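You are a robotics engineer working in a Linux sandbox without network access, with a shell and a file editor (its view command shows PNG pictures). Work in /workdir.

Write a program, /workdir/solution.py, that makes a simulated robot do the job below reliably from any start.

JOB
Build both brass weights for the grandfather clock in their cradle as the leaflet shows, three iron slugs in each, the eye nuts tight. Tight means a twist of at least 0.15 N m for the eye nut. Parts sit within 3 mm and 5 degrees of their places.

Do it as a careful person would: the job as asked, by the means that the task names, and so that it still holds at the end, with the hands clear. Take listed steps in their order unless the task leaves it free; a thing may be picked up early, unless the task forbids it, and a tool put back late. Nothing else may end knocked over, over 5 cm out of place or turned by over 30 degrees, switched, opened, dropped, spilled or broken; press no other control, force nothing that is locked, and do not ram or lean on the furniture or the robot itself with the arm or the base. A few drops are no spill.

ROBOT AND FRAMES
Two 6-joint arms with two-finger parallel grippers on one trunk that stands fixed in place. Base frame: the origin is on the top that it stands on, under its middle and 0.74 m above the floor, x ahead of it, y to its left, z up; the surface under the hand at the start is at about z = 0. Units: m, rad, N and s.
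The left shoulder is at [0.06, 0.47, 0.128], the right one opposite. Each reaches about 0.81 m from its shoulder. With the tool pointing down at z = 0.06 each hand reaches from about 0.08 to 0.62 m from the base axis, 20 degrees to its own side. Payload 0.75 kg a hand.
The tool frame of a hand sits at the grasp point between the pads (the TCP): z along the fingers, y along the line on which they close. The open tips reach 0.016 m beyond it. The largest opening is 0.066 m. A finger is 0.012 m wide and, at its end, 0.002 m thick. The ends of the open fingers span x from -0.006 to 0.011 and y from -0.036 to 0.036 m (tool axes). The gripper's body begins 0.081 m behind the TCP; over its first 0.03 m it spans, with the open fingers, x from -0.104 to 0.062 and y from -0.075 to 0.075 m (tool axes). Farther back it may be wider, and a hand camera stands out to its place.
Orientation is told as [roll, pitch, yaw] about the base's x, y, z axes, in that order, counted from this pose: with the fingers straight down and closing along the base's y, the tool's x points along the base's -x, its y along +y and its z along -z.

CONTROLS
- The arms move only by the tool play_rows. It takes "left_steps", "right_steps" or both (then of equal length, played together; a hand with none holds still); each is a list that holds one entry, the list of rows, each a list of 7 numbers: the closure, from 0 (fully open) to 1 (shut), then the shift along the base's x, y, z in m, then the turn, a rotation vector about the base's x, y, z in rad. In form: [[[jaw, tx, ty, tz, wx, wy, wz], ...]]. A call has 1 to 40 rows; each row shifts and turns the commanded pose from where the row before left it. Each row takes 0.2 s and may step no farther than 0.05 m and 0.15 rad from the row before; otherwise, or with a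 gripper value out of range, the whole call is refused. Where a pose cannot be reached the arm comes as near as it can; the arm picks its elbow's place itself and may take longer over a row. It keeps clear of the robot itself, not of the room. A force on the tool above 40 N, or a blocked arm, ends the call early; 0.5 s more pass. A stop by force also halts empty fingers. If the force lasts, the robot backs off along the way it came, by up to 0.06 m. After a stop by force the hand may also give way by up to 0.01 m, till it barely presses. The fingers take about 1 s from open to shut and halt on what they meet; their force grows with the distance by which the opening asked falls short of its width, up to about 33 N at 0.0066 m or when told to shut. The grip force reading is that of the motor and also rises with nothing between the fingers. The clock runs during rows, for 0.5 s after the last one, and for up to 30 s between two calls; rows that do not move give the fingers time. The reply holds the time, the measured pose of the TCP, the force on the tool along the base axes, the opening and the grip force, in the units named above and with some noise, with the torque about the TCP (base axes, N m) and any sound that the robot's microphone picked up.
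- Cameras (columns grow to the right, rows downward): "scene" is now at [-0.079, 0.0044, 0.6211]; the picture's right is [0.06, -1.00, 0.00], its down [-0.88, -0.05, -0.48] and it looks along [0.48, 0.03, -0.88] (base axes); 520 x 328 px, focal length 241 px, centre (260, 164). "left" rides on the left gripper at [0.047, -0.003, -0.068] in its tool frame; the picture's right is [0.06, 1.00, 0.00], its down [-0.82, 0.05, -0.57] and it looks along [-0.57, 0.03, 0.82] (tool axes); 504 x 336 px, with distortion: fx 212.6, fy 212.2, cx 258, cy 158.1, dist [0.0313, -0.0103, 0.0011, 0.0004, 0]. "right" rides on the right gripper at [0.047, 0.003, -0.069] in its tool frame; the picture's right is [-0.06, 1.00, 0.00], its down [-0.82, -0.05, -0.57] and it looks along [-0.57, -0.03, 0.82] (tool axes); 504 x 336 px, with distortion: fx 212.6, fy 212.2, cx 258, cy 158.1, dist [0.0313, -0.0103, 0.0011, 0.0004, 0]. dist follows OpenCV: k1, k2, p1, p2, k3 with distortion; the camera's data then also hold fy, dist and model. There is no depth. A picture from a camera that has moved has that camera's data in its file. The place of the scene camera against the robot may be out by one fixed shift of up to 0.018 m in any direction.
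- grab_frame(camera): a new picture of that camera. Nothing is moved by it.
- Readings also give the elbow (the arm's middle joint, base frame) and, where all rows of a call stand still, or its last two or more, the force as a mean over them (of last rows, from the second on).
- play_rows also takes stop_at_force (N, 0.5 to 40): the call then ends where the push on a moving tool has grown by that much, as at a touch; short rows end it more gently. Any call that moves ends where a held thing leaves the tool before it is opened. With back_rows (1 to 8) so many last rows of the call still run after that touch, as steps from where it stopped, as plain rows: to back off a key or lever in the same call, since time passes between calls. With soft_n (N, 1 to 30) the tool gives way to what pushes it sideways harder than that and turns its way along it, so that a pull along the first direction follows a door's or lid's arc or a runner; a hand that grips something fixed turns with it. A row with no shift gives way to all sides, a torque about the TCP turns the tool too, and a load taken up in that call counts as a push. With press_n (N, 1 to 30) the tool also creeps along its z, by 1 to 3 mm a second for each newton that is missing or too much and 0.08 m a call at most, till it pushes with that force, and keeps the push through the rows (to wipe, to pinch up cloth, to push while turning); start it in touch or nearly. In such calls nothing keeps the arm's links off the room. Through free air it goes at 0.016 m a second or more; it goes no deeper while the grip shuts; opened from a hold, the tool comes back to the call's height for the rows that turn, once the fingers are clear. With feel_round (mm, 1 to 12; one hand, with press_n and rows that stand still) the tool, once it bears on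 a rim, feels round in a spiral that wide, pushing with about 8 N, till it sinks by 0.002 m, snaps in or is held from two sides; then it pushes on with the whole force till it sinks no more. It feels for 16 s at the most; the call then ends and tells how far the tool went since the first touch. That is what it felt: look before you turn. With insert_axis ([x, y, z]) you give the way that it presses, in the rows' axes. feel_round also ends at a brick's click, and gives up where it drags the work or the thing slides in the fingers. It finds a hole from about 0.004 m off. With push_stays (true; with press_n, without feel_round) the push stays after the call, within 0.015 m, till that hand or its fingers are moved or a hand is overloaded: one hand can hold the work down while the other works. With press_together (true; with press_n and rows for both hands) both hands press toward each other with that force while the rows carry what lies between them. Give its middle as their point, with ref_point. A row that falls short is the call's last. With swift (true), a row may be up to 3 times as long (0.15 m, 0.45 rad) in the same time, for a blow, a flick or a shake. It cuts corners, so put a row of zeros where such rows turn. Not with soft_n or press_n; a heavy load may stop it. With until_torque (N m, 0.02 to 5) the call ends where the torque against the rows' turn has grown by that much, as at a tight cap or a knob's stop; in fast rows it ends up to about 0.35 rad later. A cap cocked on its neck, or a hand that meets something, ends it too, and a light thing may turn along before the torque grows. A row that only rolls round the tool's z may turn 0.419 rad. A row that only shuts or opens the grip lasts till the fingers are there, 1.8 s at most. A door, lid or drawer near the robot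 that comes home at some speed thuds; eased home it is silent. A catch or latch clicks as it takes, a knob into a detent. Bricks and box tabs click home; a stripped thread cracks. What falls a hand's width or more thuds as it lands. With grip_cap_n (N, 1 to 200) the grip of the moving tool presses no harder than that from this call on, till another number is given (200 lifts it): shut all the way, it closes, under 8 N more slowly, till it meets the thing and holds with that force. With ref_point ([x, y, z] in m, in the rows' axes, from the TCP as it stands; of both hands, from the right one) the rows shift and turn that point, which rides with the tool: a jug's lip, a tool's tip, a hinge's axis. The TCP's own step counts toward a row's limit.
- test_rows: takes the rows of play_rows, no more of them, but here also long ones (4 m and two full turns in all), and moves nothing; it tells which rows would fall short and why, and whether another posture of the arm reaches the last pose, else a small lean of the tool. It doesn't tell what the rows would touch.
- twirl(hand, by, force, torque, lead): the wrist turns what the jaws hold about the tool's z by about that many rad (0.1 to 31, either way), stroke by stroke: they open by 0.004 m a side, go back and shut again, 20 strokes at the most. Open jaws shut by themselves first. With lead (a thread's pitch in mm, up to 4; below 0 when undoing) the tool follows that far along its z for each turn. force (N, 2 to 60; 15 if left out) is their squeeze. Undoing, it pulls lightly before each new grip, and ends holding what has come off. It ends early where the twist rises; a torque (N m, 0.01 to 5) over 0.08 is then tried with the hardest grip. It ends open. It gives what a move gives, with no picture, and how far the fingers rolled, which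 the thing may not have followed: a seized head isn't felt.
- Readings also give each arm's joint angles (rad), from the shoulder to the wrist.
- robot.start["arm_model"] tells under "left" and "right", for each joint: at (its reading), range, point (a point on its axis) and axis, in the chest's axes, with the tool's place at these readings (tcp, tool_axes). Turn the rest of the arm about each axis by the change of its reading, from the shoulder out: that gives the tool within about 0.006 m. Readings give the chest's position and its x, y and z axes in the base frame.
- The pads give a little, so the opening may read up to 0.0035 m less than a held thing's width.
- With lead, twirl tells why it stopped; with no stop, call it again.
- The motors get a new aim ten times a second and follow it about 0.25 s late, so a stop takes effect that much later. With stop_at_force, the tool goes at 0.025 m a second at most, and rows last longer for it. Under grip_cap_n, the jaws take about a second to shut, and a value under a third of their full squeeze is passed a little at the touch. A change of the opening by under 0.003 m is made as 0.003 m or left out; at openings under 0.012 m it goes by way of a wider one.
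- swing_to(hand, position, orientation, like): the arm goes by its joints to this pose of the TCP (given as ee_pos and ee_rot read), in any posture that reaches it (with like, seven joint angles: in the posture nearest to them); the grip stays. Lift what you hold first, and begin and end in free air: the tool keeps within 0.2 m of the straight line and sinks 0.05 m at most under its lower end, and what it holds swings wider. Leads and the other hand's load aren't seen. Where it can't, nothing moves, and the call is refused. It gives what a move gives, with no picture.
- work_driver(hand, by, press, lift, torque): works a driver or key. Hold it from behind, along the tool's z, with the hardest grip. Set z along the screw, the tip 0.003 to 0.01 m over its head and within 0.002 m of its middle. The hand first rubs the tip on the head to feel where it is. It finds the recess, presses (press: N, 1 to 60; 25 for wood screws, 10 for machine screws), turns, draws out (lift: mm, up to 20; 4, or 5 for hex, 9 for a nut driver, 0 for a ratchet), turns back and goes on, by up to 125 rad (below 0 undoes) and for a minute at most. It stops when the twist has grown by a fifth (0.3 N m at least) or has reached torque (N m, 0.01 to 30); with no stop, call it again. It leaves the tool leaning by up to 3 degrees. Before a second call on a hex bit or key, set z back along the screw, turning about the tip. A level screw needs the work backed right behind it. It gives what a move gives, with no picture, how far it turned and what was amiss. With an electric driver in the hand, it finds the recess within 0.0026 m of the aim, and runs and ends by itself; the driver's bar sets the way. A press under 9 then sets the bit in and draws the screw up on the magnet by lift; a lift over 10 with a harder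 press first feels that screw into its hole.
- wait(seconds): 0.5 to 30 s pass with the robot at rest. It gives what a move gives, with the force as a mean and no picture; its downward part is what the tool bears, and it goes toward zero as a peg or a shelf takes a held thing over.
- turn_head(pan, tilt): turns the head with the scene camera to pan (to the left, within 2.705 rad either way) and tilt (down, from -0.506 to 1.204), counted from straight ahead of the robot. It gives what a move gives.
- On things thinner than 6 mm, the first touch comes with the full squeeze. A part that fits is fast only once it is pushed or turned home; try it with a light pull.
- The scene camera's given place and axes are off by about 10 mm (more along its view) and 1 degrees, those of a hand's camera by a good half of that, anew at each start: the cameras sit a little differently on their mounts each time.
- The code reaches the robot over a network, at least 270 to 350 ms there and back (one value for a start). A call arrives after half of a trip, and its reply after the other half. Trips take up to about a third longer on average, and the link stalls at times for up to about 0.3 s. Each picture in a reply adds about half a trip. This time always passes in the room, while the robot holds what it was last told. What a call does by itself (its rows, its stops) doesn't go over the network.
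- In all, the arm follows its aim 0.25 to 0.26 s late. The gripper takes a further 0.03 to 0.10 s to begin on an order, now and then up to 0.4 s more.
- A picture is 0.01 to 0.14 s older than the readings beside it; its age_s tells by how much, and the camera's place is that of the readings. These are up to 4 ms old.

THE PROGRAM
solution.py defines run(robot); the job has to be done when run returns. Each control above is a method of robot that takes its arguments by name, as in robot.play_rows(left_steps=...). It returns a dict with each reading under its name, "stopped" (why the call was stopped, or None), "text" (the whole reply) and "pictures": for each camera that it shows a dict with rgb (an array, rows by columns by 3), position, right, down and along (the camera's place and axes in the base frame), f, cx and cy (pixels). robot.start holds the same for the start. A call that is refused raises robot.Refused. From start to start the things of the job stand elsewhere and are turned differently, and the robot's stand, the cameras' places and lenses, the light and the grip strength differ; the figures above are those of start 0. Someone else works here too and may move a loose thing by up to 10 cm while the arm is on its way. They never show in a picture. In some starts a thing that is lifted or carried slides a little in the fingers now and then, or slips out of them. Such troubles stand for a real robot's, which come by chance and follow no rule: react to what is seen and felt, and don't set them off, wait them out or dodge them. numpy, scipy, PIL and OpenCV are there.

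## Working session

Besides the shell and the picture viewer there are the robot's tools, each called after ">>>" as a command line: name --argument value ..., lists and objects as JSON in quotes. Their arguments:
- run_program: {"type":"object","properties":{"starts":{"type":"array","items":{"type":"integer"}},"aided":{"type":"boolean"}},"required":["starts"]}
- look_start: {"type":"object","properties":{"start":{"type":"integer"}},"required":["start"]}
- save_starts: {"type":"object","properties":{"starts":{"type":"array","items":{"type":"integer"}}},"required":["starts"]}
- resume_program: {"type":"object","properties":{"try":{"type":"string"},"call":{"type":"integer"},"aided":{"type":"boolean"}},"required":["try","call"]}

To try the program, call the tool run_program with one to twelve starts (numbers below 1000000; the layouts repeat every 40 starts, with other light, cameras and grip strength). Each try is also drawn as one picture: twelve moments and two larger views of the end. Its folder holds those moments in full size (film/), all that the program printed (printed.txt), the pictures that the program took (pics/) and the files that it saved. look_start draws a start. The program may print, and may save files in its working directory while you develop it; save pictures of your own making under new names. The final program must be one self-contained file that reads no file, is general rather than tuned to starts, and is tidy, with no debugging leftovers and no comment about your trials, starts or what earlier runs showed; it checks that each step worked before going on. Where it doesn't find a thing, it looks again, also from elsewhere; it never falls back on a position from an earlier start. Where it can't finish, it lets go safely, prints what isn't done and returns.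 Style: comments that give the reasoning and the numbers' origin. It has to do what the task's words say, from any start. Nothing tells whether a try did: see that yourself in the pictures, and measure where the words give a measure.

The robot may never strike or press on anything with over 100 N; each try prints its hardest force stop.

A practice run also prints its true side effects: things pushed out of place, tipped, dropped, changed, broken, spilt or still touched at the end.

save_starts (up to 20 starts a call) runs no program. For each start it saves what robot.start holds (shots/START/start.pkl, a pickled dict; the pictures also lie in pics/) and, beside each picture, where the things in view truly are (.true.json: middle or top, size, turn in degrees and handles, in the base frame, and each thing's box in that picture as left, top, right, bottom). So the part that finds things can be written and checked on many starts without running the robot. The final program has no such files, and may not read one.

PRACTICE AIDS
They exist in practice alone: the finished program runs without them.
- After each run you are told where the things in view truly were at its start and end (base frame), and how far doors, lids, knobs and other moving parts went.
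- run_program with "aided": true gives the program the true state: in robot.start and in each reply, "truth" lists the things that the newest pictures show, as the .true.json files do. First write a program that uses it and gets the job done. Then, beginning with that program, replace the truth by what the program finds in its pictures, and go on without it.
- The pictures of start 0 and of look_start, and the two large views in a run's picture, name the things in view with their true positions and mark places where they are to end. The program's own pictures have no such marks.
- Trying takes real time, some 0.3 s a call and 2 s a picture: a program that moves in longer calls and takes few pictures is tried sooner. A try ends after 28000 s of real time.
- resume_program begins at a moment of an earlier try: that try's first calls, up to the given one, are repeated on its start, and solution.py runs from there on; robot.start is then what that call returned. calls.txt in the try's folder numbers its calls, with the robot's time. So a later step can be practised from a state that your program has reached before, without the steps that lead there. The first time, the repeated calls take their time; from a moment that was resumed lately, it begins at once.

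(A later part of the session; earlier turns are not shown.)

View /workdir/pics/dbg.png

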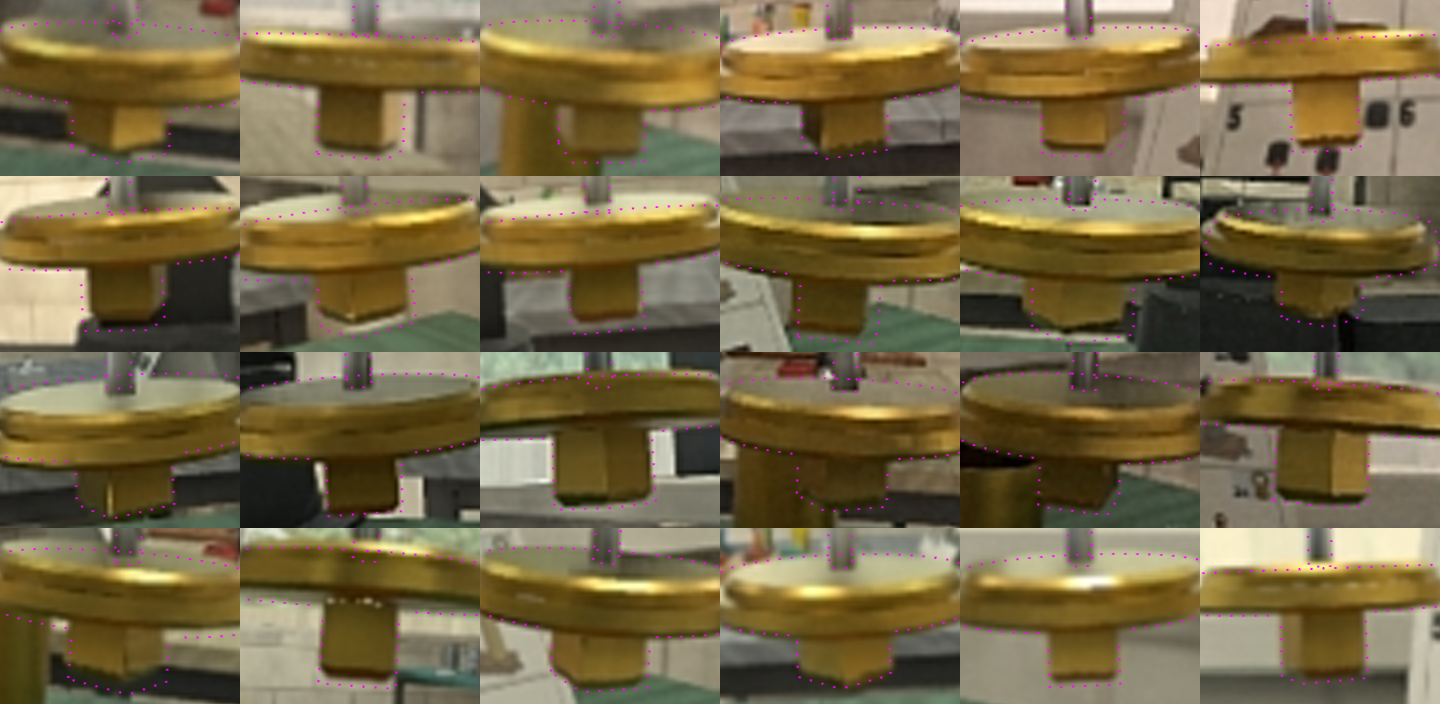

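```bash
cd /workdir; wc -l src/*.py dev/*.py; cat mk.sh; cat src/00* src/10_kin.py src/20_shapes.py
```

```text
   113 src/10_kin.py
   182 src/20_shapes.py
   228 src/30_arm.py
   154 src/40_view.py
   287 src/50_find.py
   267 src/60_plan.py
   570 src/70_job.py
    70 dev/an1.py
    16 dev/an10.py
    35 dev/an2.py
    27 dev/an3.py
    24 dev/an4.py
    15 dev/an5.py
    10 dev/an6.py
    20 dev/an7.py
    37 dev/an8.py
    12 dev/an9.py
    19 dev/base0.py
    45 dev/base1.py
    86 dev/base2.py
   121 dev/base3.py
   144 dev/base4.py
    93 dev/base5.py
    17 dev/dbg1.py
     9 dev/dbg2.py
    56 dev/design_survey.py
    45 dev/dims.py
    11 dev/ev_boss.py
    19 dev/ev_left.py
    23 dev/ev_nut.py
    13 dev/ev_nut2.py
    40 dev/ev_plan.py
    30 dev/ev_survey.py
    43 dev/exp_stack.py
    48 dev/fit.py
    29 dev/geo.py
   128 dev/hooks.py
    14 dev/kin.py
   110 dev/kin_old.py
    83 dev/load.py
    95 dev/mock.py
     2 dev/mockdev.py
    21 dev/order_survey.py
   124 dev/shapes_old.py
    19 dev/sheet.py
  3554 total
#!/bin/bash
# mk.sh [dev] [extra python]
cd /workdir; cat src/*.py > solution.py
if [ "$1" = dev ]; then cat dev/hooks.py >> solution.py; echo "$2" >> solution.py; fi
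python -m py_compile solution.py && wc -l solution.py
import copy
from collections import Counter

import cv2
import numpy as np
from scipy import ndimage
from scipy.sparse.csgraph import dijkstra
from scipy.spatial.transform import Rotation

rad = np.radians
norm = np.linalg.norm
UP = np.array([0.0, 0.0, 1.0])


class Trouble(Exception):
    """A step did not work; the caller looks again and retries or gives up."""


# ---------------------------------------------------------------- kinematics
# Link lengths follow from robot.start["arm_model"]. Joints: waist, shoulder,
# elbow, forearm roll, wrist pitch, wrist roll.
UPPER_ARM = np.array([0.05955, 0.0, 0.3])
FOREARM = 0.3
HAND = 0.1998
# The ranges less a margin for the offsets of the readings. The elbow stays bent
# and the wrist pitch above 0.3 rad, as the arm cannot follow rows through a
# singular posture. Within this box every straight line in joint space is safe.
Q_LOW = np.array([-2.6, -1.7, 0.5, -2.8, 0.32, -2.85])
Q_HIGH = np.array([2.6, 1.15, 2.95, 2.8, 2.08, 2.85])
FINGERS_DOWN = np.diag([-1.0, 1.0, -1.0])


def turn(axis, angle):
    """Rotation matrices about the x, y or z axis (0, 1, 2)."""
    angle = np.asarray(angle, float)
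    i, j = (axis + 1) % 3, (axis + 2) % 3
    m = np.zeros(angle.shape + (3, 3))
    m[..., axis, axis] = 1
    m[..., i, i] = m[..., j, j] = np.cos(angle)
    m[..., j, i] = np.sin(angle)
    m[..., i, j] = -m[..., j, i]
    return m


def from_rotvec(w):
    return Rotation.from_rotvec(w).as_matrix()


def to_rotvec(R):
    return Rotation.from_matrix(R).as_rotvec()


def heading(azimuth):
    azimuth = np.asarray(azimuth, float)
    return np.stack([np.cos(azimuth), np.sin(azimuth), 0 * azimuth], -1)


def bearing(v):
    return np.arctan2(v[..., 1], v[..., 0])


def wrap(angle, period=2 * np.pi):
    return (angle + period / 2) % period - period / 2


def unit(v):
    return v / np.maximum(norm(v, axis=-1, keepdims=True), 1e-12)


def attitude(azimuth, tilt):
    """Tool axes with the fingers tilted from straight down toward an azimuth.
    They close level; with a positive tilt the camera is on the under side."""
    return turn(2, azimuth) @ turn(1, -np.asarray(tilt, float)) @ FINGERS_DOWN


def links(q):
    """Elbow, wrist, TCP and tool axes, seen from the shoulder, for joint angles
    of shape (..., 6)."""
    R = turn(2, q[..., 0]) @ turn(1, q[..., 1])
    elbow = R @ UPPER_ARM
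    R = R @ turn(1, q[..., 2])
    wrist = elbow + FOREARM * R[..., 2]
    R = R @ turn(2, q[..., 3]) @ turn(1, q[..., 4]) @ turn(2, q[..., 5])
    return elbow, wrist, wrist + HAND * R[..., 2], R


def inverse(p, R):
    """Joint angles (elbow up, wrist pitch positive); NaN out of reach."""
    w = p - HAND * R[..., 2]
    d, upper = norm(w, axis=-1), norm(UPPER_ARM)
    lean = np.arctan2(norm(w[..., :2], axis=-1), w[..., 2])
    with np.errstate(invalid="ignore"):
        first = lean - np.arccos((upper**2 + d**2 - FOREARM**2) / (2 * upper * d))
        second = lean + np.arccos((FOREARM**2 + d**2 - upper**2) / (2 * FOREARM * d))
    lift = first - np.arctan2(UPPER_ARM[0], UPPER_ARM[2])
    M = np.swapaxes(turn(2, bearing(w)) @ turn(1, second), -1, -2) @ R
    return np.stack([bearing(w), lift, second - lift,
                     np.arctan2(M[..., 1, 2], M[..., 0, 2]),
                     np.arccos(np.clip(M[..., 2, 2], -1, 1)),
                     np.arctan2(M[..., 2, 1], -M[..., 2, 0])], -1)


def range_left(q):
    """How far the joints stay inside their ranges; negative if they do not."""
    return np.nan_to_num(np.minimum(q - Q_LOW, Q_HIGH - q).min(-1), nan=-1)


def joint_distance(a, b):
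    return norm((a - b) * [1, 1, 1, 0.5, 0.5, 0.3], axis=-1)


def rotation_angle(Ra, Rb):
    return np.arccos(np.clip(((Ra * Rb).sum((-1, -2)) - 1) / 2, -1, 1))


# -------------------------------------------------------------------- shapes
# Sizes were measured in close pictures. A thing is made of convex pieces, each
# with its material and its corners; the origin is in the middle of its foot.
def lathe(*rims, corners=40):
    """Corners of a turned piece, from its rims (radius, height)."""
    ring = heading((np.arange(corners) + 0.5) * 2 * np.pi / corners)
    return np.vstack([r * ring + z * UP for r, z in rims])


def block(width, length, low, high, y=0.0):
    return np.array([(i * width / 2, y + j * length / 2, z)
                     for i in (-1, 1) for j in (-1, 1) for z in (low, high)])


SOCKET_OFFSET = 0.06  # each socket from the cradle's middle, along its length
CRADLE_TOP = 0.024
RING_MIDDLE, RING_RADIUS, WIRE_RADIUS = 0.0275, 0.012, 0.0024
EYE = lathe(*[(RING_RADIUS + WIRE_RADIUS * np.cos(a), WIRE_RADIUS * np.sin(a))
              for a in rad([-75, -38, 0, 38, 75])], corners=28) @ turn(1, np.pi / 2) + RING_MIDDLE * UP
PIECES = {
    "spindle": [("brass", block(0.014, 0.014, 0, 0.014)),
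                ("brass", lathe((0.028, 0.0145), (0.028, 0.019), (0.0262, 0.0225))),
                ("steel", lathe((0.0025, 0.023), (0.0025, 0.175), corners=16))],
    "slug": [("iron", lathe((0.023, 0), (0.024, 0.001), (0.024, 0.041), (0.023, 0.042)))],
    "shell": [("brass", lathe((0.0274, 0), (0.0274, 0.138)))],
    "top": [("brass", lathe((0.024, 0), (0.028, 0.0075), (0.028, 0.013), (0.012, 0.015)))],
    "nut": [("brass", lathe((0.0102, 0), (0.0078, 0.015))), ("brass", EYE)],
    "cradle": [("wood", block(0.083, 0.229, 0, CRADLE_TOP))]
    + [("hole", block(0.015, 0.015, CRADLE_TOP, CRADLE_TOP, y)) for y in (-SOCKET_OFFSET, SOCKET_OFFSET)],
    "board": [("wood", block(0.072, 0.170, 0, 0.018))],
    "leaflet": [("paper", block(0.193, 0.42, 0, 0.265))],
}
WEIGHT = {"spindle": 1.2, "slug": 5.7, "shell": 1.2, "top": 1.5, "nut": 0.4}  # N
# The leaflet's steps: what goes on, and how high its foot ends above the table.
STEPS = [("spindle", 0.010), ("slug", 0.033), ("slug", 0.075), ("slug", 0.117),
         ("shell", 0.029), ("top", 0.161), ("nut", 0.176)]
ROD_TIP = 0.185
FULL_OPENING = 0.066
FINGERTIP = 0.016  # beyond the TCP


def stack_pieces(steps):
    """What shows of a weight after so many steps. The boss is in its socket,
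    the shell hides the slugs, and the eye may face any way."""
    eye = lathe((0.0145, 0.015), (0.0145, 0.048))
    pieces = [(material, (eye if corners is EYE else corners) + height * UP)
              for kind, height in STEPS[:steps] for material, corners in PIECES[kind]
              if kind != "slug" or steps < 5][1:]
    _, rod = pieces.pop(1)
    covered = max(corners[:, 2].max() for _, corners in pieces)
    return pieces + [("steel", np.maximum(rod, [-1, -1, covered]))] * int(covered < ROD_TIP)


PIECES |= {f"stack {steps}": stack_pieces(steps) for steps in range(1, len(STEPS) + 1)}


class Solid:
    """A box, or a cylinder along its own z, given by its half sizes."""

    def __init__(self, centre, half, R=np.eye(3), cylinder=False):
        self.centre, self.half = np.array(centre, float), np.array(half, float)
        self.R, self.cylinder = R, cylinder

    def distance(self, points):
        local = np.abs((points - self.centre) @ self.R)
        if self.cylinder:
            local[..., 0] = np.hypot(local[..., 0], local[..., 1])
            local[..., 1] = 0
        over = local - self.half
        x, y, z = over[..., 0], over[..., 1], over[..., 2]
        outside = np.maximum(x, 0)**2 + np.maximum(y, 0)**2 + np.maximum(z, 0)**2
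        return np.sqrt(outside) + np.minimum(np.maximum(np.maximum(x, y), z), 0)


def post(x, y, radius, height, R=np.eye(3)):
    return Solid(np.array([x, y, 0]) + R[:, 2] * height / 2, (radius, radius, height / 2), R, True)


TABLE = Solid((0, 0, -0.1), (2, 2, 0.1))
# The camera mast leans back from the origin to the head at (-0.08, 0, 0.62).
MAST = [post(0, 0, 0.055, 0.03), post(0, 0, 0.035, 0.72, turn(1, -0.128))]
# The robot stops short of its own arm bases, so they are drawn generously.
ARM_BASES = [post(0.06, y, r, h) for y in (-0.47, 0.47) for r, h in ((0.085, 0.17), (0.12, 0.03))]


class Thing:
    """Something on the table, with the place and the axes of its foot."""

    def __init__(self, kind, p, R=np.eye(3)):
        self.kind, self.p, self.R = kind, np.array(p, float), R
        self.yaw_known = False  # of a spindle's square boss, which its disc hides

    @property
    def upright(self):
        return self.R[2, 2] > 0.97

    @property
    def height(self):
        return max(corners[:, 2].max() for _, corners in PIECES[self.kind])

    @property
    def middle(self):
        return self.along(self.height / 2)

    def along(self, height):
        return self.p + self.R[:, 2] * height

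    def pieces(self):
        return [(material, self.p + corners @ self.R.T) for material, corners in PIECES[self.kind]]

    def solids(self):
        solids = []
        for material, corners in PIECES[self.kind]:
            low, high = corners.min(0), corners.max(0)
            if material != "hole":
                solids.append(Solid(self.p + self.R @ (low + high) / 2, (high - low) / 2, self.R,
                                    cylinder=len(corners) > 8 and corners is not EYE))
        return solids

    def spheres(self):
        """Spheres (x, y, z, radius) that cover a part."""
        rows = []
        for solid in self.solids():
            n = int(solid.half[2] / 0.0125) + 1
            for z in solid.half[2] * ((2 * np.arange(n) + 1) / n - 1):
                rows.append([*(solid.centre + self.R[:, 2] * z),
                             np.hypot(solid.half[1], solid.half[2] / n)])
        return np.array(rows)

    def carried_by(self, p, R):
        """A copy, taken from the frame with origin p and axes R into the world."""
        thing = Thing(self.kind, p + R @ self.p, R @ self.R)
        thing.yaw_known = self.yaw_known
        return thing

    def seen_from(self, p, R):
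        return self.carried_by(-p @ R, R.T)

    def copy(self):
        return self.carried_by(np.zeros(3), np.eye(3))


def solids_of(things):
    return [solid for thing in things for solid in thing.solids()]


def top_of(things):
    return max([corners[:, 2].max() for thing in things for _, corners in thing.pieces()], default=0.0)


def hand_spheres(opening):
    """Spheres in the tool frame: the wedge-shaped fingers first, then the rail,
    the camera, the finger motor and the wrist."""
    rows = []
    for z in (0.013, 0.006, -0.003, -0.014, -0.028, -0.045, -0.065):
        r = min(0.003 + 0.18 * (0.016 - z), 0.0135)
        rows += [(0.001 + i * r, j * (opening / 2 + r), z, 1.15 * r)
                 for i in (-1, 1) for j in (-1, 1)]
    rows += [(0, y, -0.092, 0.026) for y in (-0.054, -0.02, 0.02, 0.054)]
    rows += [(0.052, 0, -0.076, 0.013), (0.04, 0, -0.10, 0.02)]
    rows += [(x, y, -0.119, 0.024) for x in (-0.068, -0.091) for y in (-0.012, 0.012)]
    rows += [(0, 0, z, 0.037) for z in (-0.125, -0.16, -0.195)]
    return np.array(rows)


FINGER_SPHERES = 28
HAND_SPHERES = len(hand_spheres(0))


def gaps(centres, radii, solids):
    """Distance of each sphere from the nearest solid, exact up to 0.06 m."""
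    best = np.full(centres.shape[:-1], 1.0)
    x, y, z = np.moveaxis(centres, -1, 0).copy()
    for solid in solids:
        box = np.abs(solid.R) @ solid.half + 0.06 + radii.max()
        near = ((np.abs(x - solid.centre[0]) < box[0]) & (np.abs(y - solid.centre[1]) < box[1])
                & (z - solid.centre[2] < box[2]))
        if near.any():
            best[near] = np.minimum(best[near], solid.distance(centres[near]))
    return best - radiicat: 'src/00*': No such file or directory
```

```bash
cd /workdir; cat src/30_arm.py src/40_view.py
```

```text
# ---------------------------------------------------------------------- arms
# What is wrong with an arm's readings, anew at each start: the offsets of the
# six joints, the shift and tilt of its base, and the shift and turn of its
# camera's mount. These are the spreads that the task's description allows.
ERROR_SPREAD = np.r_[rad([1.5, 0.6, 0.6, 3, 3, 3]), [0.006] * 3, [0.005] * 2,
                     [0.005] * 3, [0.008] * 3]
# Measured from how far each joint trails its command: its stiffness (N m/rad),
# its friction (rad), and the part of the arm's weight that the motors leave
# uncarried, as a force at the wrist (N).
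STIFFNESS = np.array([43, 265, 227, 10, 37, 10.0])
FRICTION = np.array([3, 6, 4, 1, 1, 1]) * 1e-3
UNCARRIED = 10.0
PARK = np.array([0, -0.7, 1.9, 0, 1.8, 0])  # folded up high on the arm's own side


def camera_pose(picture):
    u, _, v = np.linalg.svd(np.array([picture[k] for k in ("right", "down", "along")]).T)
    return np.array(picture["position"], float), u @ v


class Arm:
    """One arm. Poses and joint angles are the true ones unless named 'read'."""

    def __init__(self, robot, side):
        self.robot, self.side, self.reply = robot, side, robot.start
        self.shoulder = np.array([0.06, 0.47 if side == "left" else -0.47, 0.128])
        self.errors = np.zeros(len(ERROR_SPREAD))
        self.jaw, self.held = 0.0, None
        self.other = self.lens = None  # the other arm, and what its camera has learnt
        self.way_out = None  # the height to rise to before it may swing
        _, _, p, R = links(self.read)
        eye, axes = camera_pose(robot.start["pictures"][side])
        self.mount = (eye - p - self.shoulder) @ R, R.T @ axes
        self.anchor()

    def reading(self, name):
        return np.array(self.reply[f"{self.side}_{name}"], float)

    @property
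    def read(self):
        """Joint angles from the pose reading, which is finer than their own."""
        R = Rotation.from_euler("xyz", self.reading("ee_rot")).as_matrix() @ FINGERS_DOWN
        return inverse(self.reading("ee_pos") - self.shoulder, R)

    @property
    def q(self):
        return self.read + self.errors[:6]

    def base(self, errors=None):
        errors = self.errors if errors is None else errors
        return self.shoulder + errors[6:9], turn(0, errors[9]) @ turn(1, errors[10])

    def pose(self, q=None):
        origin, axes = self.base()
        _, _, p, R = links(self.q if q is None else q)
        return origin + p @ axes.T, axes @ R

    def joints(self, p, R):
        origin, axes = self.base()
        return inverse((p - origin) @ axes, axes.T @ R)

    def camera(self, read, errors=None):
        """The camera's true place and axes at these joint readings."""
        errors = self.errors if errors is None else errors
        origin, axes = self.base(errors)
        _, _, p, R = links(read + errors[:6])
        return (origin + (p + R @ (self.mount[0] + errors[11:14])) @ axes.T,
                axes @ R @ from_rotvec(errors[14:17]) @ self.mount[1])

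    def spheres(self, q, in_tool):
        """Centres (..., n, 3) and radii: the spheres given in the tool frame,
        then seven for the forearm and three for the upper arm."""
        origin, axes = self.base()
        elbow, wrist, p, R = links(q)
        along = np.linspace(0.15, 1, 7)[:, None]
        centres = np.concatenate([p[..., None, :] + in_tool[:, :3] @ np.swapaxes(R, -1, -2),
                                  wrist[..., None, :] + along * (elbow - wrist)[..., None, :],
                                  elbow[..., None, :] * (1 - along[:3])], -2)
        return origin + centres @ axes.T, np.r_[in_tool[:, 3], [0.042] * 7, [0.05] * 3]

    def in_tool(self):
        """Spheres for the hand as it is now and for what it holds."""
        if self.held:
            return np.vstack([hand_spheres(float(self.reading("opening"))), self.held.spheres()])
        return hand_spheres((1 - self.jaw) * FULL_OPENING)

    def anchor(self):
        """Rows are steps from the commanded pose, which no reading tells.
        Commanding the present pose makes it known without moving the arm."""
        self.command = self.read
        self.reply = self.robot.swing_to(
            hand=self.side, position=self.reading("ee_pos").tolist(),
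            orientation=self.reading("ee_rot").tolist(),
            like=self.reading("joint angles").tolist())
        self.goal, self.trim, self.sliding = self.q, np.zeros(6), np.zeros(6)

    def play(self, rows, **options):
        """Gives the reason if the rows were cut short, else None."""
        for i in range(0, len(rows), 40):
            steps = [[[self.jaw, *map(float, row)] for row in rows[i:i + 40]]]
            self.reply = self.robot.play_rows(**{f"{self.side}_steps": steps}, **options)
            self.other.reply = self.reply
            if reason := self.reply["stopped"]:
                self.anchor()
                return reason
        return None

    def follow(self, path):
        """Pass through these joint angles, one a row. Each command leads its
        joint by the sag and by the friction in the way that the joint slides."""
        if not np.isfinite(path).all():
            raise Trouble(f"a pose is out of the {self.side} arm's reach")
        load = WEIGHT[self.held.kind] if self.held else 0.0
        rows, before = [], self.q
        for q in path:
            change, before = q - before, q
            self.sliding += (np.sign(change) - self.sliding) * np.minimum(np.abs(change) / 0.012, 1)
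            _, wrist, p, _ = links(q + 1e-6 * np.eye(7, 6))
            energy = UNCARRIED * wrist[:, 2] + load * p[:, 2]
            sag = (energy[:6] - energy[6]) / 1e-6 / STIFFNESS
            command = q - self.errors[:6] + sag + FRICTION * self.sliding + self.trim
            _, _, p, R = links(np.array([self.command, command]))
            step = np.r_[p[1] - p[0], to_rotvec(R[1] @ R[0].T)]
            n = int(max(norm(step[:3]) / 0.049, norm(step[3:]) / 0.149)) + 1
            rows += [step / n] * n
            self.command = command
        self.goal = path[-1]
        reason = self.play(rows + [np.zeros(6)])
        if reason and "left the tool" in reason and not self.held:
            # The robot also says so when the hand leaves a part that it has put down.
            self.follow(path[norm(path - self.q, axis=1).argmin():])
        elif reason:
            raise Trouble(f"the {self.side} arm was stopped: {reason}")

    def swing(self, corners):
        """Go through free air on straight lines in joint space, easing in and
        out of every corner, and more slowly with a part in the hand."""
        path, start = [], self.q
        for end in corners:
            line = start + np.linspace(0, 1, 41)[:, None] * (end - start)
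            p, R = self.pose(line)
            cost = np.maximum(norm(np.diff(p, axis=0), axis=1) / 0.045,
                              rotation_angle(R[1:], R[:-1]) / 0.14)
            cost = np.r_[0, np.cumsum(np.maximum(cost, np.abs(end - start).max() / 40 / 0.14))]
            pace = np.r_[0.3, 0.7, np.ones(int(cost[-1] * (1.4 if self.held else 1))), 0.5, 0.2]
            share = np.interp(np.cumsum(pace) / pace.sum() * cost[-1], cost, np.linspace(0, 1, 41))
            path += list(start + share[:, None] * (end - start))
            start = end
        self.trim = np.zeros(6)
        self.follow(np.array(path))

    def glide(self, p, R=None, step=0.02, gain=1.0):
        """Move straight from where the tool has got to, which also takes out
        what it trailed by. A gain under 1 damps the sideways correction, since
        the joints stick and slip."""
        R = self.pose(self.goal)[1] if R is None else R
        p0, R0 = self.pose()
        shift, twist = (p - p0) * [gain, gain, 1], gain * to_rotvec(R @ R0.T)
        n = int(max(norm(shift) / step, norm(twist) / 0.1)) + 1
        share = np.arange(1, n + 1)[:, None] / n
        self.trim = self.trim + self.goal - self.q
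        self.follow(self.joints(p0 + share * shift, from_rotvec(share * twist) @ R0))

    def settle(self, p, R, within=0.0008):
        """Glide to a pose and take out the sideways error that remains."""
        self.glide(p, R)
        for _ in range(4):
            if norm((self.pose()[0] - p)[:2]) > within:
                self.glide(np.r_[p[:2], min(p[2], self.pose()[0][2])], R, gain=0.7)

    def trailing(self):
        """How far the tool stays above its command. It grows as the tool presses."""
        return self.pose()[0][2] - self.pose(self.goal + self.trim)[0][2]

    def lower(self, p, R, tight=()):
        """Go straight down to a pose in short steps, shortest at the end and
        about the given heights above it. The soft joints turn each millimetre
        of trailing into about 0.6 N, so this stops at a light touch on arrival
        and at about 6 N before. Gives the height that is left."""
        free, marks = self.trailing(), np.array([0, *tight])
        for _ in range(60):
            left = self.pose()[0][2] - p[2]
            if left < 0.0005 or self.trailing() - free > (0.004 if left < 0.002 else 0.01):
                break
            ahead = (left - marks)[left - marks > -0.006].min()
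            step = min(np.clip(ahead - 0.004, 0.0025, 0.02), left + 0.0005)
            self.glide(p + (left - step) * UP, R, step=0.007, gain=0.6)
        if self.trailing() - free > 0.004:  # ease off, lest the hand jump when it lets go
            here, axes = self.pose()
            self.trim = self.trim + self.joints(here + (self.trailing() - free - 0.002) * UP, axes) - self.q
            self.follow(self.goal[None])
        return left

    def leave(self):
        """Rise straight out of a tight place."""
        if self.way_out is not None:
            p, R = self.pose()
            height, self.way_out = self.way_out, None
            self.glide(np.r_[p[:2], max(height, p[2])], R)

    def roll(self, angle, **options):
        """Turn the last joint alone; such rows may be 0.419 rad long. Gives the
        reason if it was cut short."""
        n = int(abs(angle) / 0.41) + 1
        row = np.r_[0, 0, 0, links(self.command)[3][:, 2] * angle / n]
        self.command = self.command + angle * np.eye(6)[5]
        self.goal = self.goal + angle * np.eye(6)[5]
        return self.play([row] * n + [np.zeros(6)] * 2, **options)

    def twist(self):
        """The torque that the wrist has to overcome to roll on, friction included."""
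        return abs(self.reading("wrist_torque") @ self.pose()[1][:, 2])

    def set_opening(self, opening, **options):
        """Gives the opening that the fingers have come to."""
        self.jaw = float(1 - opening / FULL_OPENING)
        if self.play([np.zeros(6)], **options):
            self.play([np.zeros(6)], **options)
        return float(self.reading("opening"))

    def photograph(self):
        """A picture, and the joint readings that belong to it."""
        picture = self.robot.grab_frame(camera=self.side)["pictures"][self.side]
        eye, axes = camera_pose(picture)
        R = axes @ self.mount[1].T
        return picture, inverse(eye - R @ self.mount[0] - self.shoulder, R)


# ------------------------------------------------------------------ pictures
def ramp(x, zero, one):
    return np.clip((x - zero) / (one - zero), 0, 1)


def sample(image, uv):
    """The image at pixel places of any shape; zero outside of it."""
    flat = np.nan_to_num(uv, nan=-9).astype(np.float32).reshape(-1, uv.shape[-2], 2)
    values = cv2.remap(image, flat, None, cv2.INTER_LINEAR)
    return values.reshape(uv.shape[:-1] + image.shape[2:])


def colours(rgb):
    """Log ratios of green to red and to blue, which shadows leave unchanged,
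    and the green itself."""
    red, green, blue = cv2.split(cv2.GaussianBlur(rgb.astype(np.float32), (0, 0), 0.8) + 4)
    return np.log(green / red), np.log(green / blue), green


class Lens:
    """What stays the same in one hand camera's pictures, learnt from a few of
    them: the green table's colour, and the pixels that the open fingers hide."""

    def __init__(self, pictures):
        planes = [colours(picture["rgb"]) for picture in pictures]
        greens = [(a > 0.08) & (a + b > 0.3) & (b < 0.6) & (g > 35) for a, b, g in planes]
        self.table = [np.median(np.concatenate([plane[i][m][::7] for plane, m in zip(planes, greens)]))
                      for i in range(3)]
        shown = sum(cv2.blur(np.hypot(a - self.table[0], b - self.table[1]), (5, 5)) < 0.06
                    for a, b, _ in planes)
        fingers = ndimage.binary_opening(np.pad(shown < 1, 5, "edge"), iterations=2)
        self.free = ~ndimage.binary_dilation(fingers, iterations=5)[5:-5, 5:-5]


class View:
    """One picture of a hand camera: where it was taken, and how much each pixel
    looks like each material."""

    def __init__(self, arm, picture, read):
        self.arm, self.read = arm, read
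        self.screens = np.zeros((0, 4))  # spheres that may hide what is behind them
        self.focal = np.array([picture["f"], picture.get("fy", picture["f"])])
        self.centre = np.array([picture["cx"], picture["cy"]])
        self.distortion = np.array(picture.get("dist", np.zeros(5)), float)
        self.rgb, self.eye, self.axes = picture["rgb"], *arm.camera(read)
        a, b, green = colours(self.rgb)
        a, b = a - arm.lens.table[0], b - arm.lens.table[1]
        # Against the table at (0, 0), grey lies at (-0.2, -0.2), wood at
        # (-0.5, 0.1) and brass, even where it mirrors the table, above b = 0.5.
        table = ramp(a, -0.14, -0.06) * ramp(b, -0.16, -0.08) * ramp(b, 0.3, 0.18)
        seen = (table > 0.9) & arm.lens.free
        self.level = np.median(green[seen]) if seen.mean() > 0.03 else arm.lens.table[2]
        light = green / self.level
        brass = ramp(b + 0.4 * a, 0.1, 0.3)
        # A slug's flank takes on the table's green, but at half the light of
        # the shadow beside it.
        dark = ramp(light, 0.54, 0.4)
        grey = ramp(a + b, -0.12, -0.26) * ramp(light, 1.35, 1.05)
        looks = {"table": table * (1 - dark), "brass": brass, "hole": dark, "free": 1.0,
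                 "wood": ramp(a, -0.34, -0.42) * (1 - brass) * ramp(light, 0.25, 0.4),
                 "iron": np.maximum(grey, dark * ramp(b, 0.25, 0.12)) * ramp(a, -0.38, -0.28)}
        self.maps = {name: (255 * value * arm.lens.free).astype(np.uint8) for name, value in looks.items()}

    def looks(self, material, uv):
        return sample(self.maps[material], uv) / np.float32(255)

    def project(self, points):
        local = (points - self.eye) @ self.axes
        x, y = (local[..., i] / np.maximum(local[..., 2], 1e-6) for i in (0, 1))
        r2 = x * x + y * y
        r2 = np.where(r2 < 2.8, r2, np.nan)  # beyond the picture's corners
        k1, k2, p1, p2, k3 = self.distortion
        radial = 1 + r2 * (k1 + r2 * (k2 + r2 * k3))
        return self.centre + self.focal * np.stack(
            [x * radial + 2 * p1 * x * y + p2 * (r2 + 2 * x * x),
             y * radial + 2 * p2 * x * y + p1 * (r2 + 2 * y * y)], -1)

    def rays(self, uv):
        """Directions in the camera's own axes."""
        flat = cv2.undistortPoints(((uv - self.centre) / self.focal).reshape(-1, 1, 2),
                                   np.eye(3), self.distortion)[:, 0]
        return unit(np.c_[flat, np.ones(len(flat))])

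    def shows(self, point, reach=0.75):
        return norm(point - self.eye) < reach and self.looks("free", self.project(point[None]))[0] > 0.5

    def unscreened(self, points):
        sight, centres = points - self.eye, self.screens[:, :3] - self.eye
        share = np.clip(sight @ centres.T / (sight**2).sum(1, keepdims=True), 0, 1)
        return (norm(share[..., None] * sight[:, None] - centres, axis=-1) > self.screens[:, 3]).all(1)

    def sensitivity(self):
        """How the camera shifts and turns with each of the arm's errors (6 x 17)."""
        eye, axes = self.arm.camera(self.read)
        poses = [self.arm.camera(self.read, self.arm.errors + 1e-5 * row)
                 for row in np.eye(len(ERROR_SPREAD))]
        return np.array([np.r_[e - eye, to_rotvec(R @ axes.T)] for e, R in poses]).T / 1e-5

    def outline(self, thing):
        """For each material of a thing: points on its outline in this view,
        three pixels apart, and the outward normals there in the picture."""
        hulls = []
        for material, corners in thing.pieces():
            local = (corners - self.eye) @ self.axes
            if local[:, 2].min() > 0.01:
                flat = self.focal * local[:, :2] / local[:, 2:]
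                loop = cv2.convexHull(flat.astype(np.float32), returnPoints=False)[:, 0]
                loop = np.r_[loop, loop[0]]
                side = np.diff(flat[loop], axis=0)
                hulls.append((material, corners[loop], flat[loop[:-1]], side,
                              unit(side[:, ::-1] * [1, -1])))
        outlines = []
        for hull in hulls:
            material, corners, flat, side, normals = hull
            length = np.r_[0, np.cumsum(norm(side, axis=1))]
            place = np.interp(np.arange(0.5, length[-1], max(3, length[-1] / 150)),
                              length, np.arange(len(length)))
            i, share = place.astype(int), (place % 1)[:, None]
            keep = np.ones(len(i), bool)
            for other in hulls:
                if other is not hull and other[0] == material:
                    offsets = (flat[i] + share * side[i])[:, None] - other[2]
                    keep &= (offsets * other[4]).sum(-1).max(1) > 1.5
            points = corners[i] + share * (corners[i + 1] - corners[i])
            keep &= (self.looks("free", self.project(points)) > 0.99) & self.unscreened(points)
            if keep.any():
                outlines.append((material, points[keep], normals[i][keep]))
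        return outlines

    def edges(self, material, points, normals, reach):
        """Search along each normal for the step from this material to another.
        Gives how far out it lies in pixels, and its strength from 0 to 1."""
        out = np.arange(-reach - 2, reach + 2.1, 0.5)
        uv = self.project(points)[:, None] + normals[:, None] * out[:, None]
        along = (normals[:, ::-1] * [1, -1])[:, None]
        profile = sum(sample(self.rgb, uv + k * along).astype(np.float32) for k in (-1, 0, 1)) / 3
        step = norm(profile[:, 6:-2] - profile[:, 2:-6], axis=2) / self.level
        free = self.looks("free", uv)
        fitting = free[:, :-8] * free[:, 8:]
        if material != "steel":  # the rod only mirrors what is round it
            alike = self.looks(material, uv)
            fitting = fitting * ramp(np.maximum(alike[:, :-8], alike[:, 2:-6]) - alike[:, 8:], 0.1, 0.5)
        rows = np.arange(len(uv))
        nearness = 1 - 0.3 * (out[4:-4] / reach)**2
        best = np.clip((np.sqrt(step) * fitting * nearness).argmax(1), 1, step.shape[1] - 2)
        for _ in range(2):
            best = np.clip(best + np.argmax([step[rows, best + k] for k in (-1, 0, 1)], 0) - 1,
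                           1, step.shape[1] - 2)
        before, peak, after = (step[rows, best + k] for k in (-1, 0, 1))
        shift = np.clip((after - before) / (2 * (2 * peak - before - after) + 1e-6), -1, 1)
        strength = ramp(peak, 0.06, 0.2) * fitting[rows, best] * (peak >= np.maximum(before, after))
        return out[4:-4][best] + 0.5 * shift, strength
```

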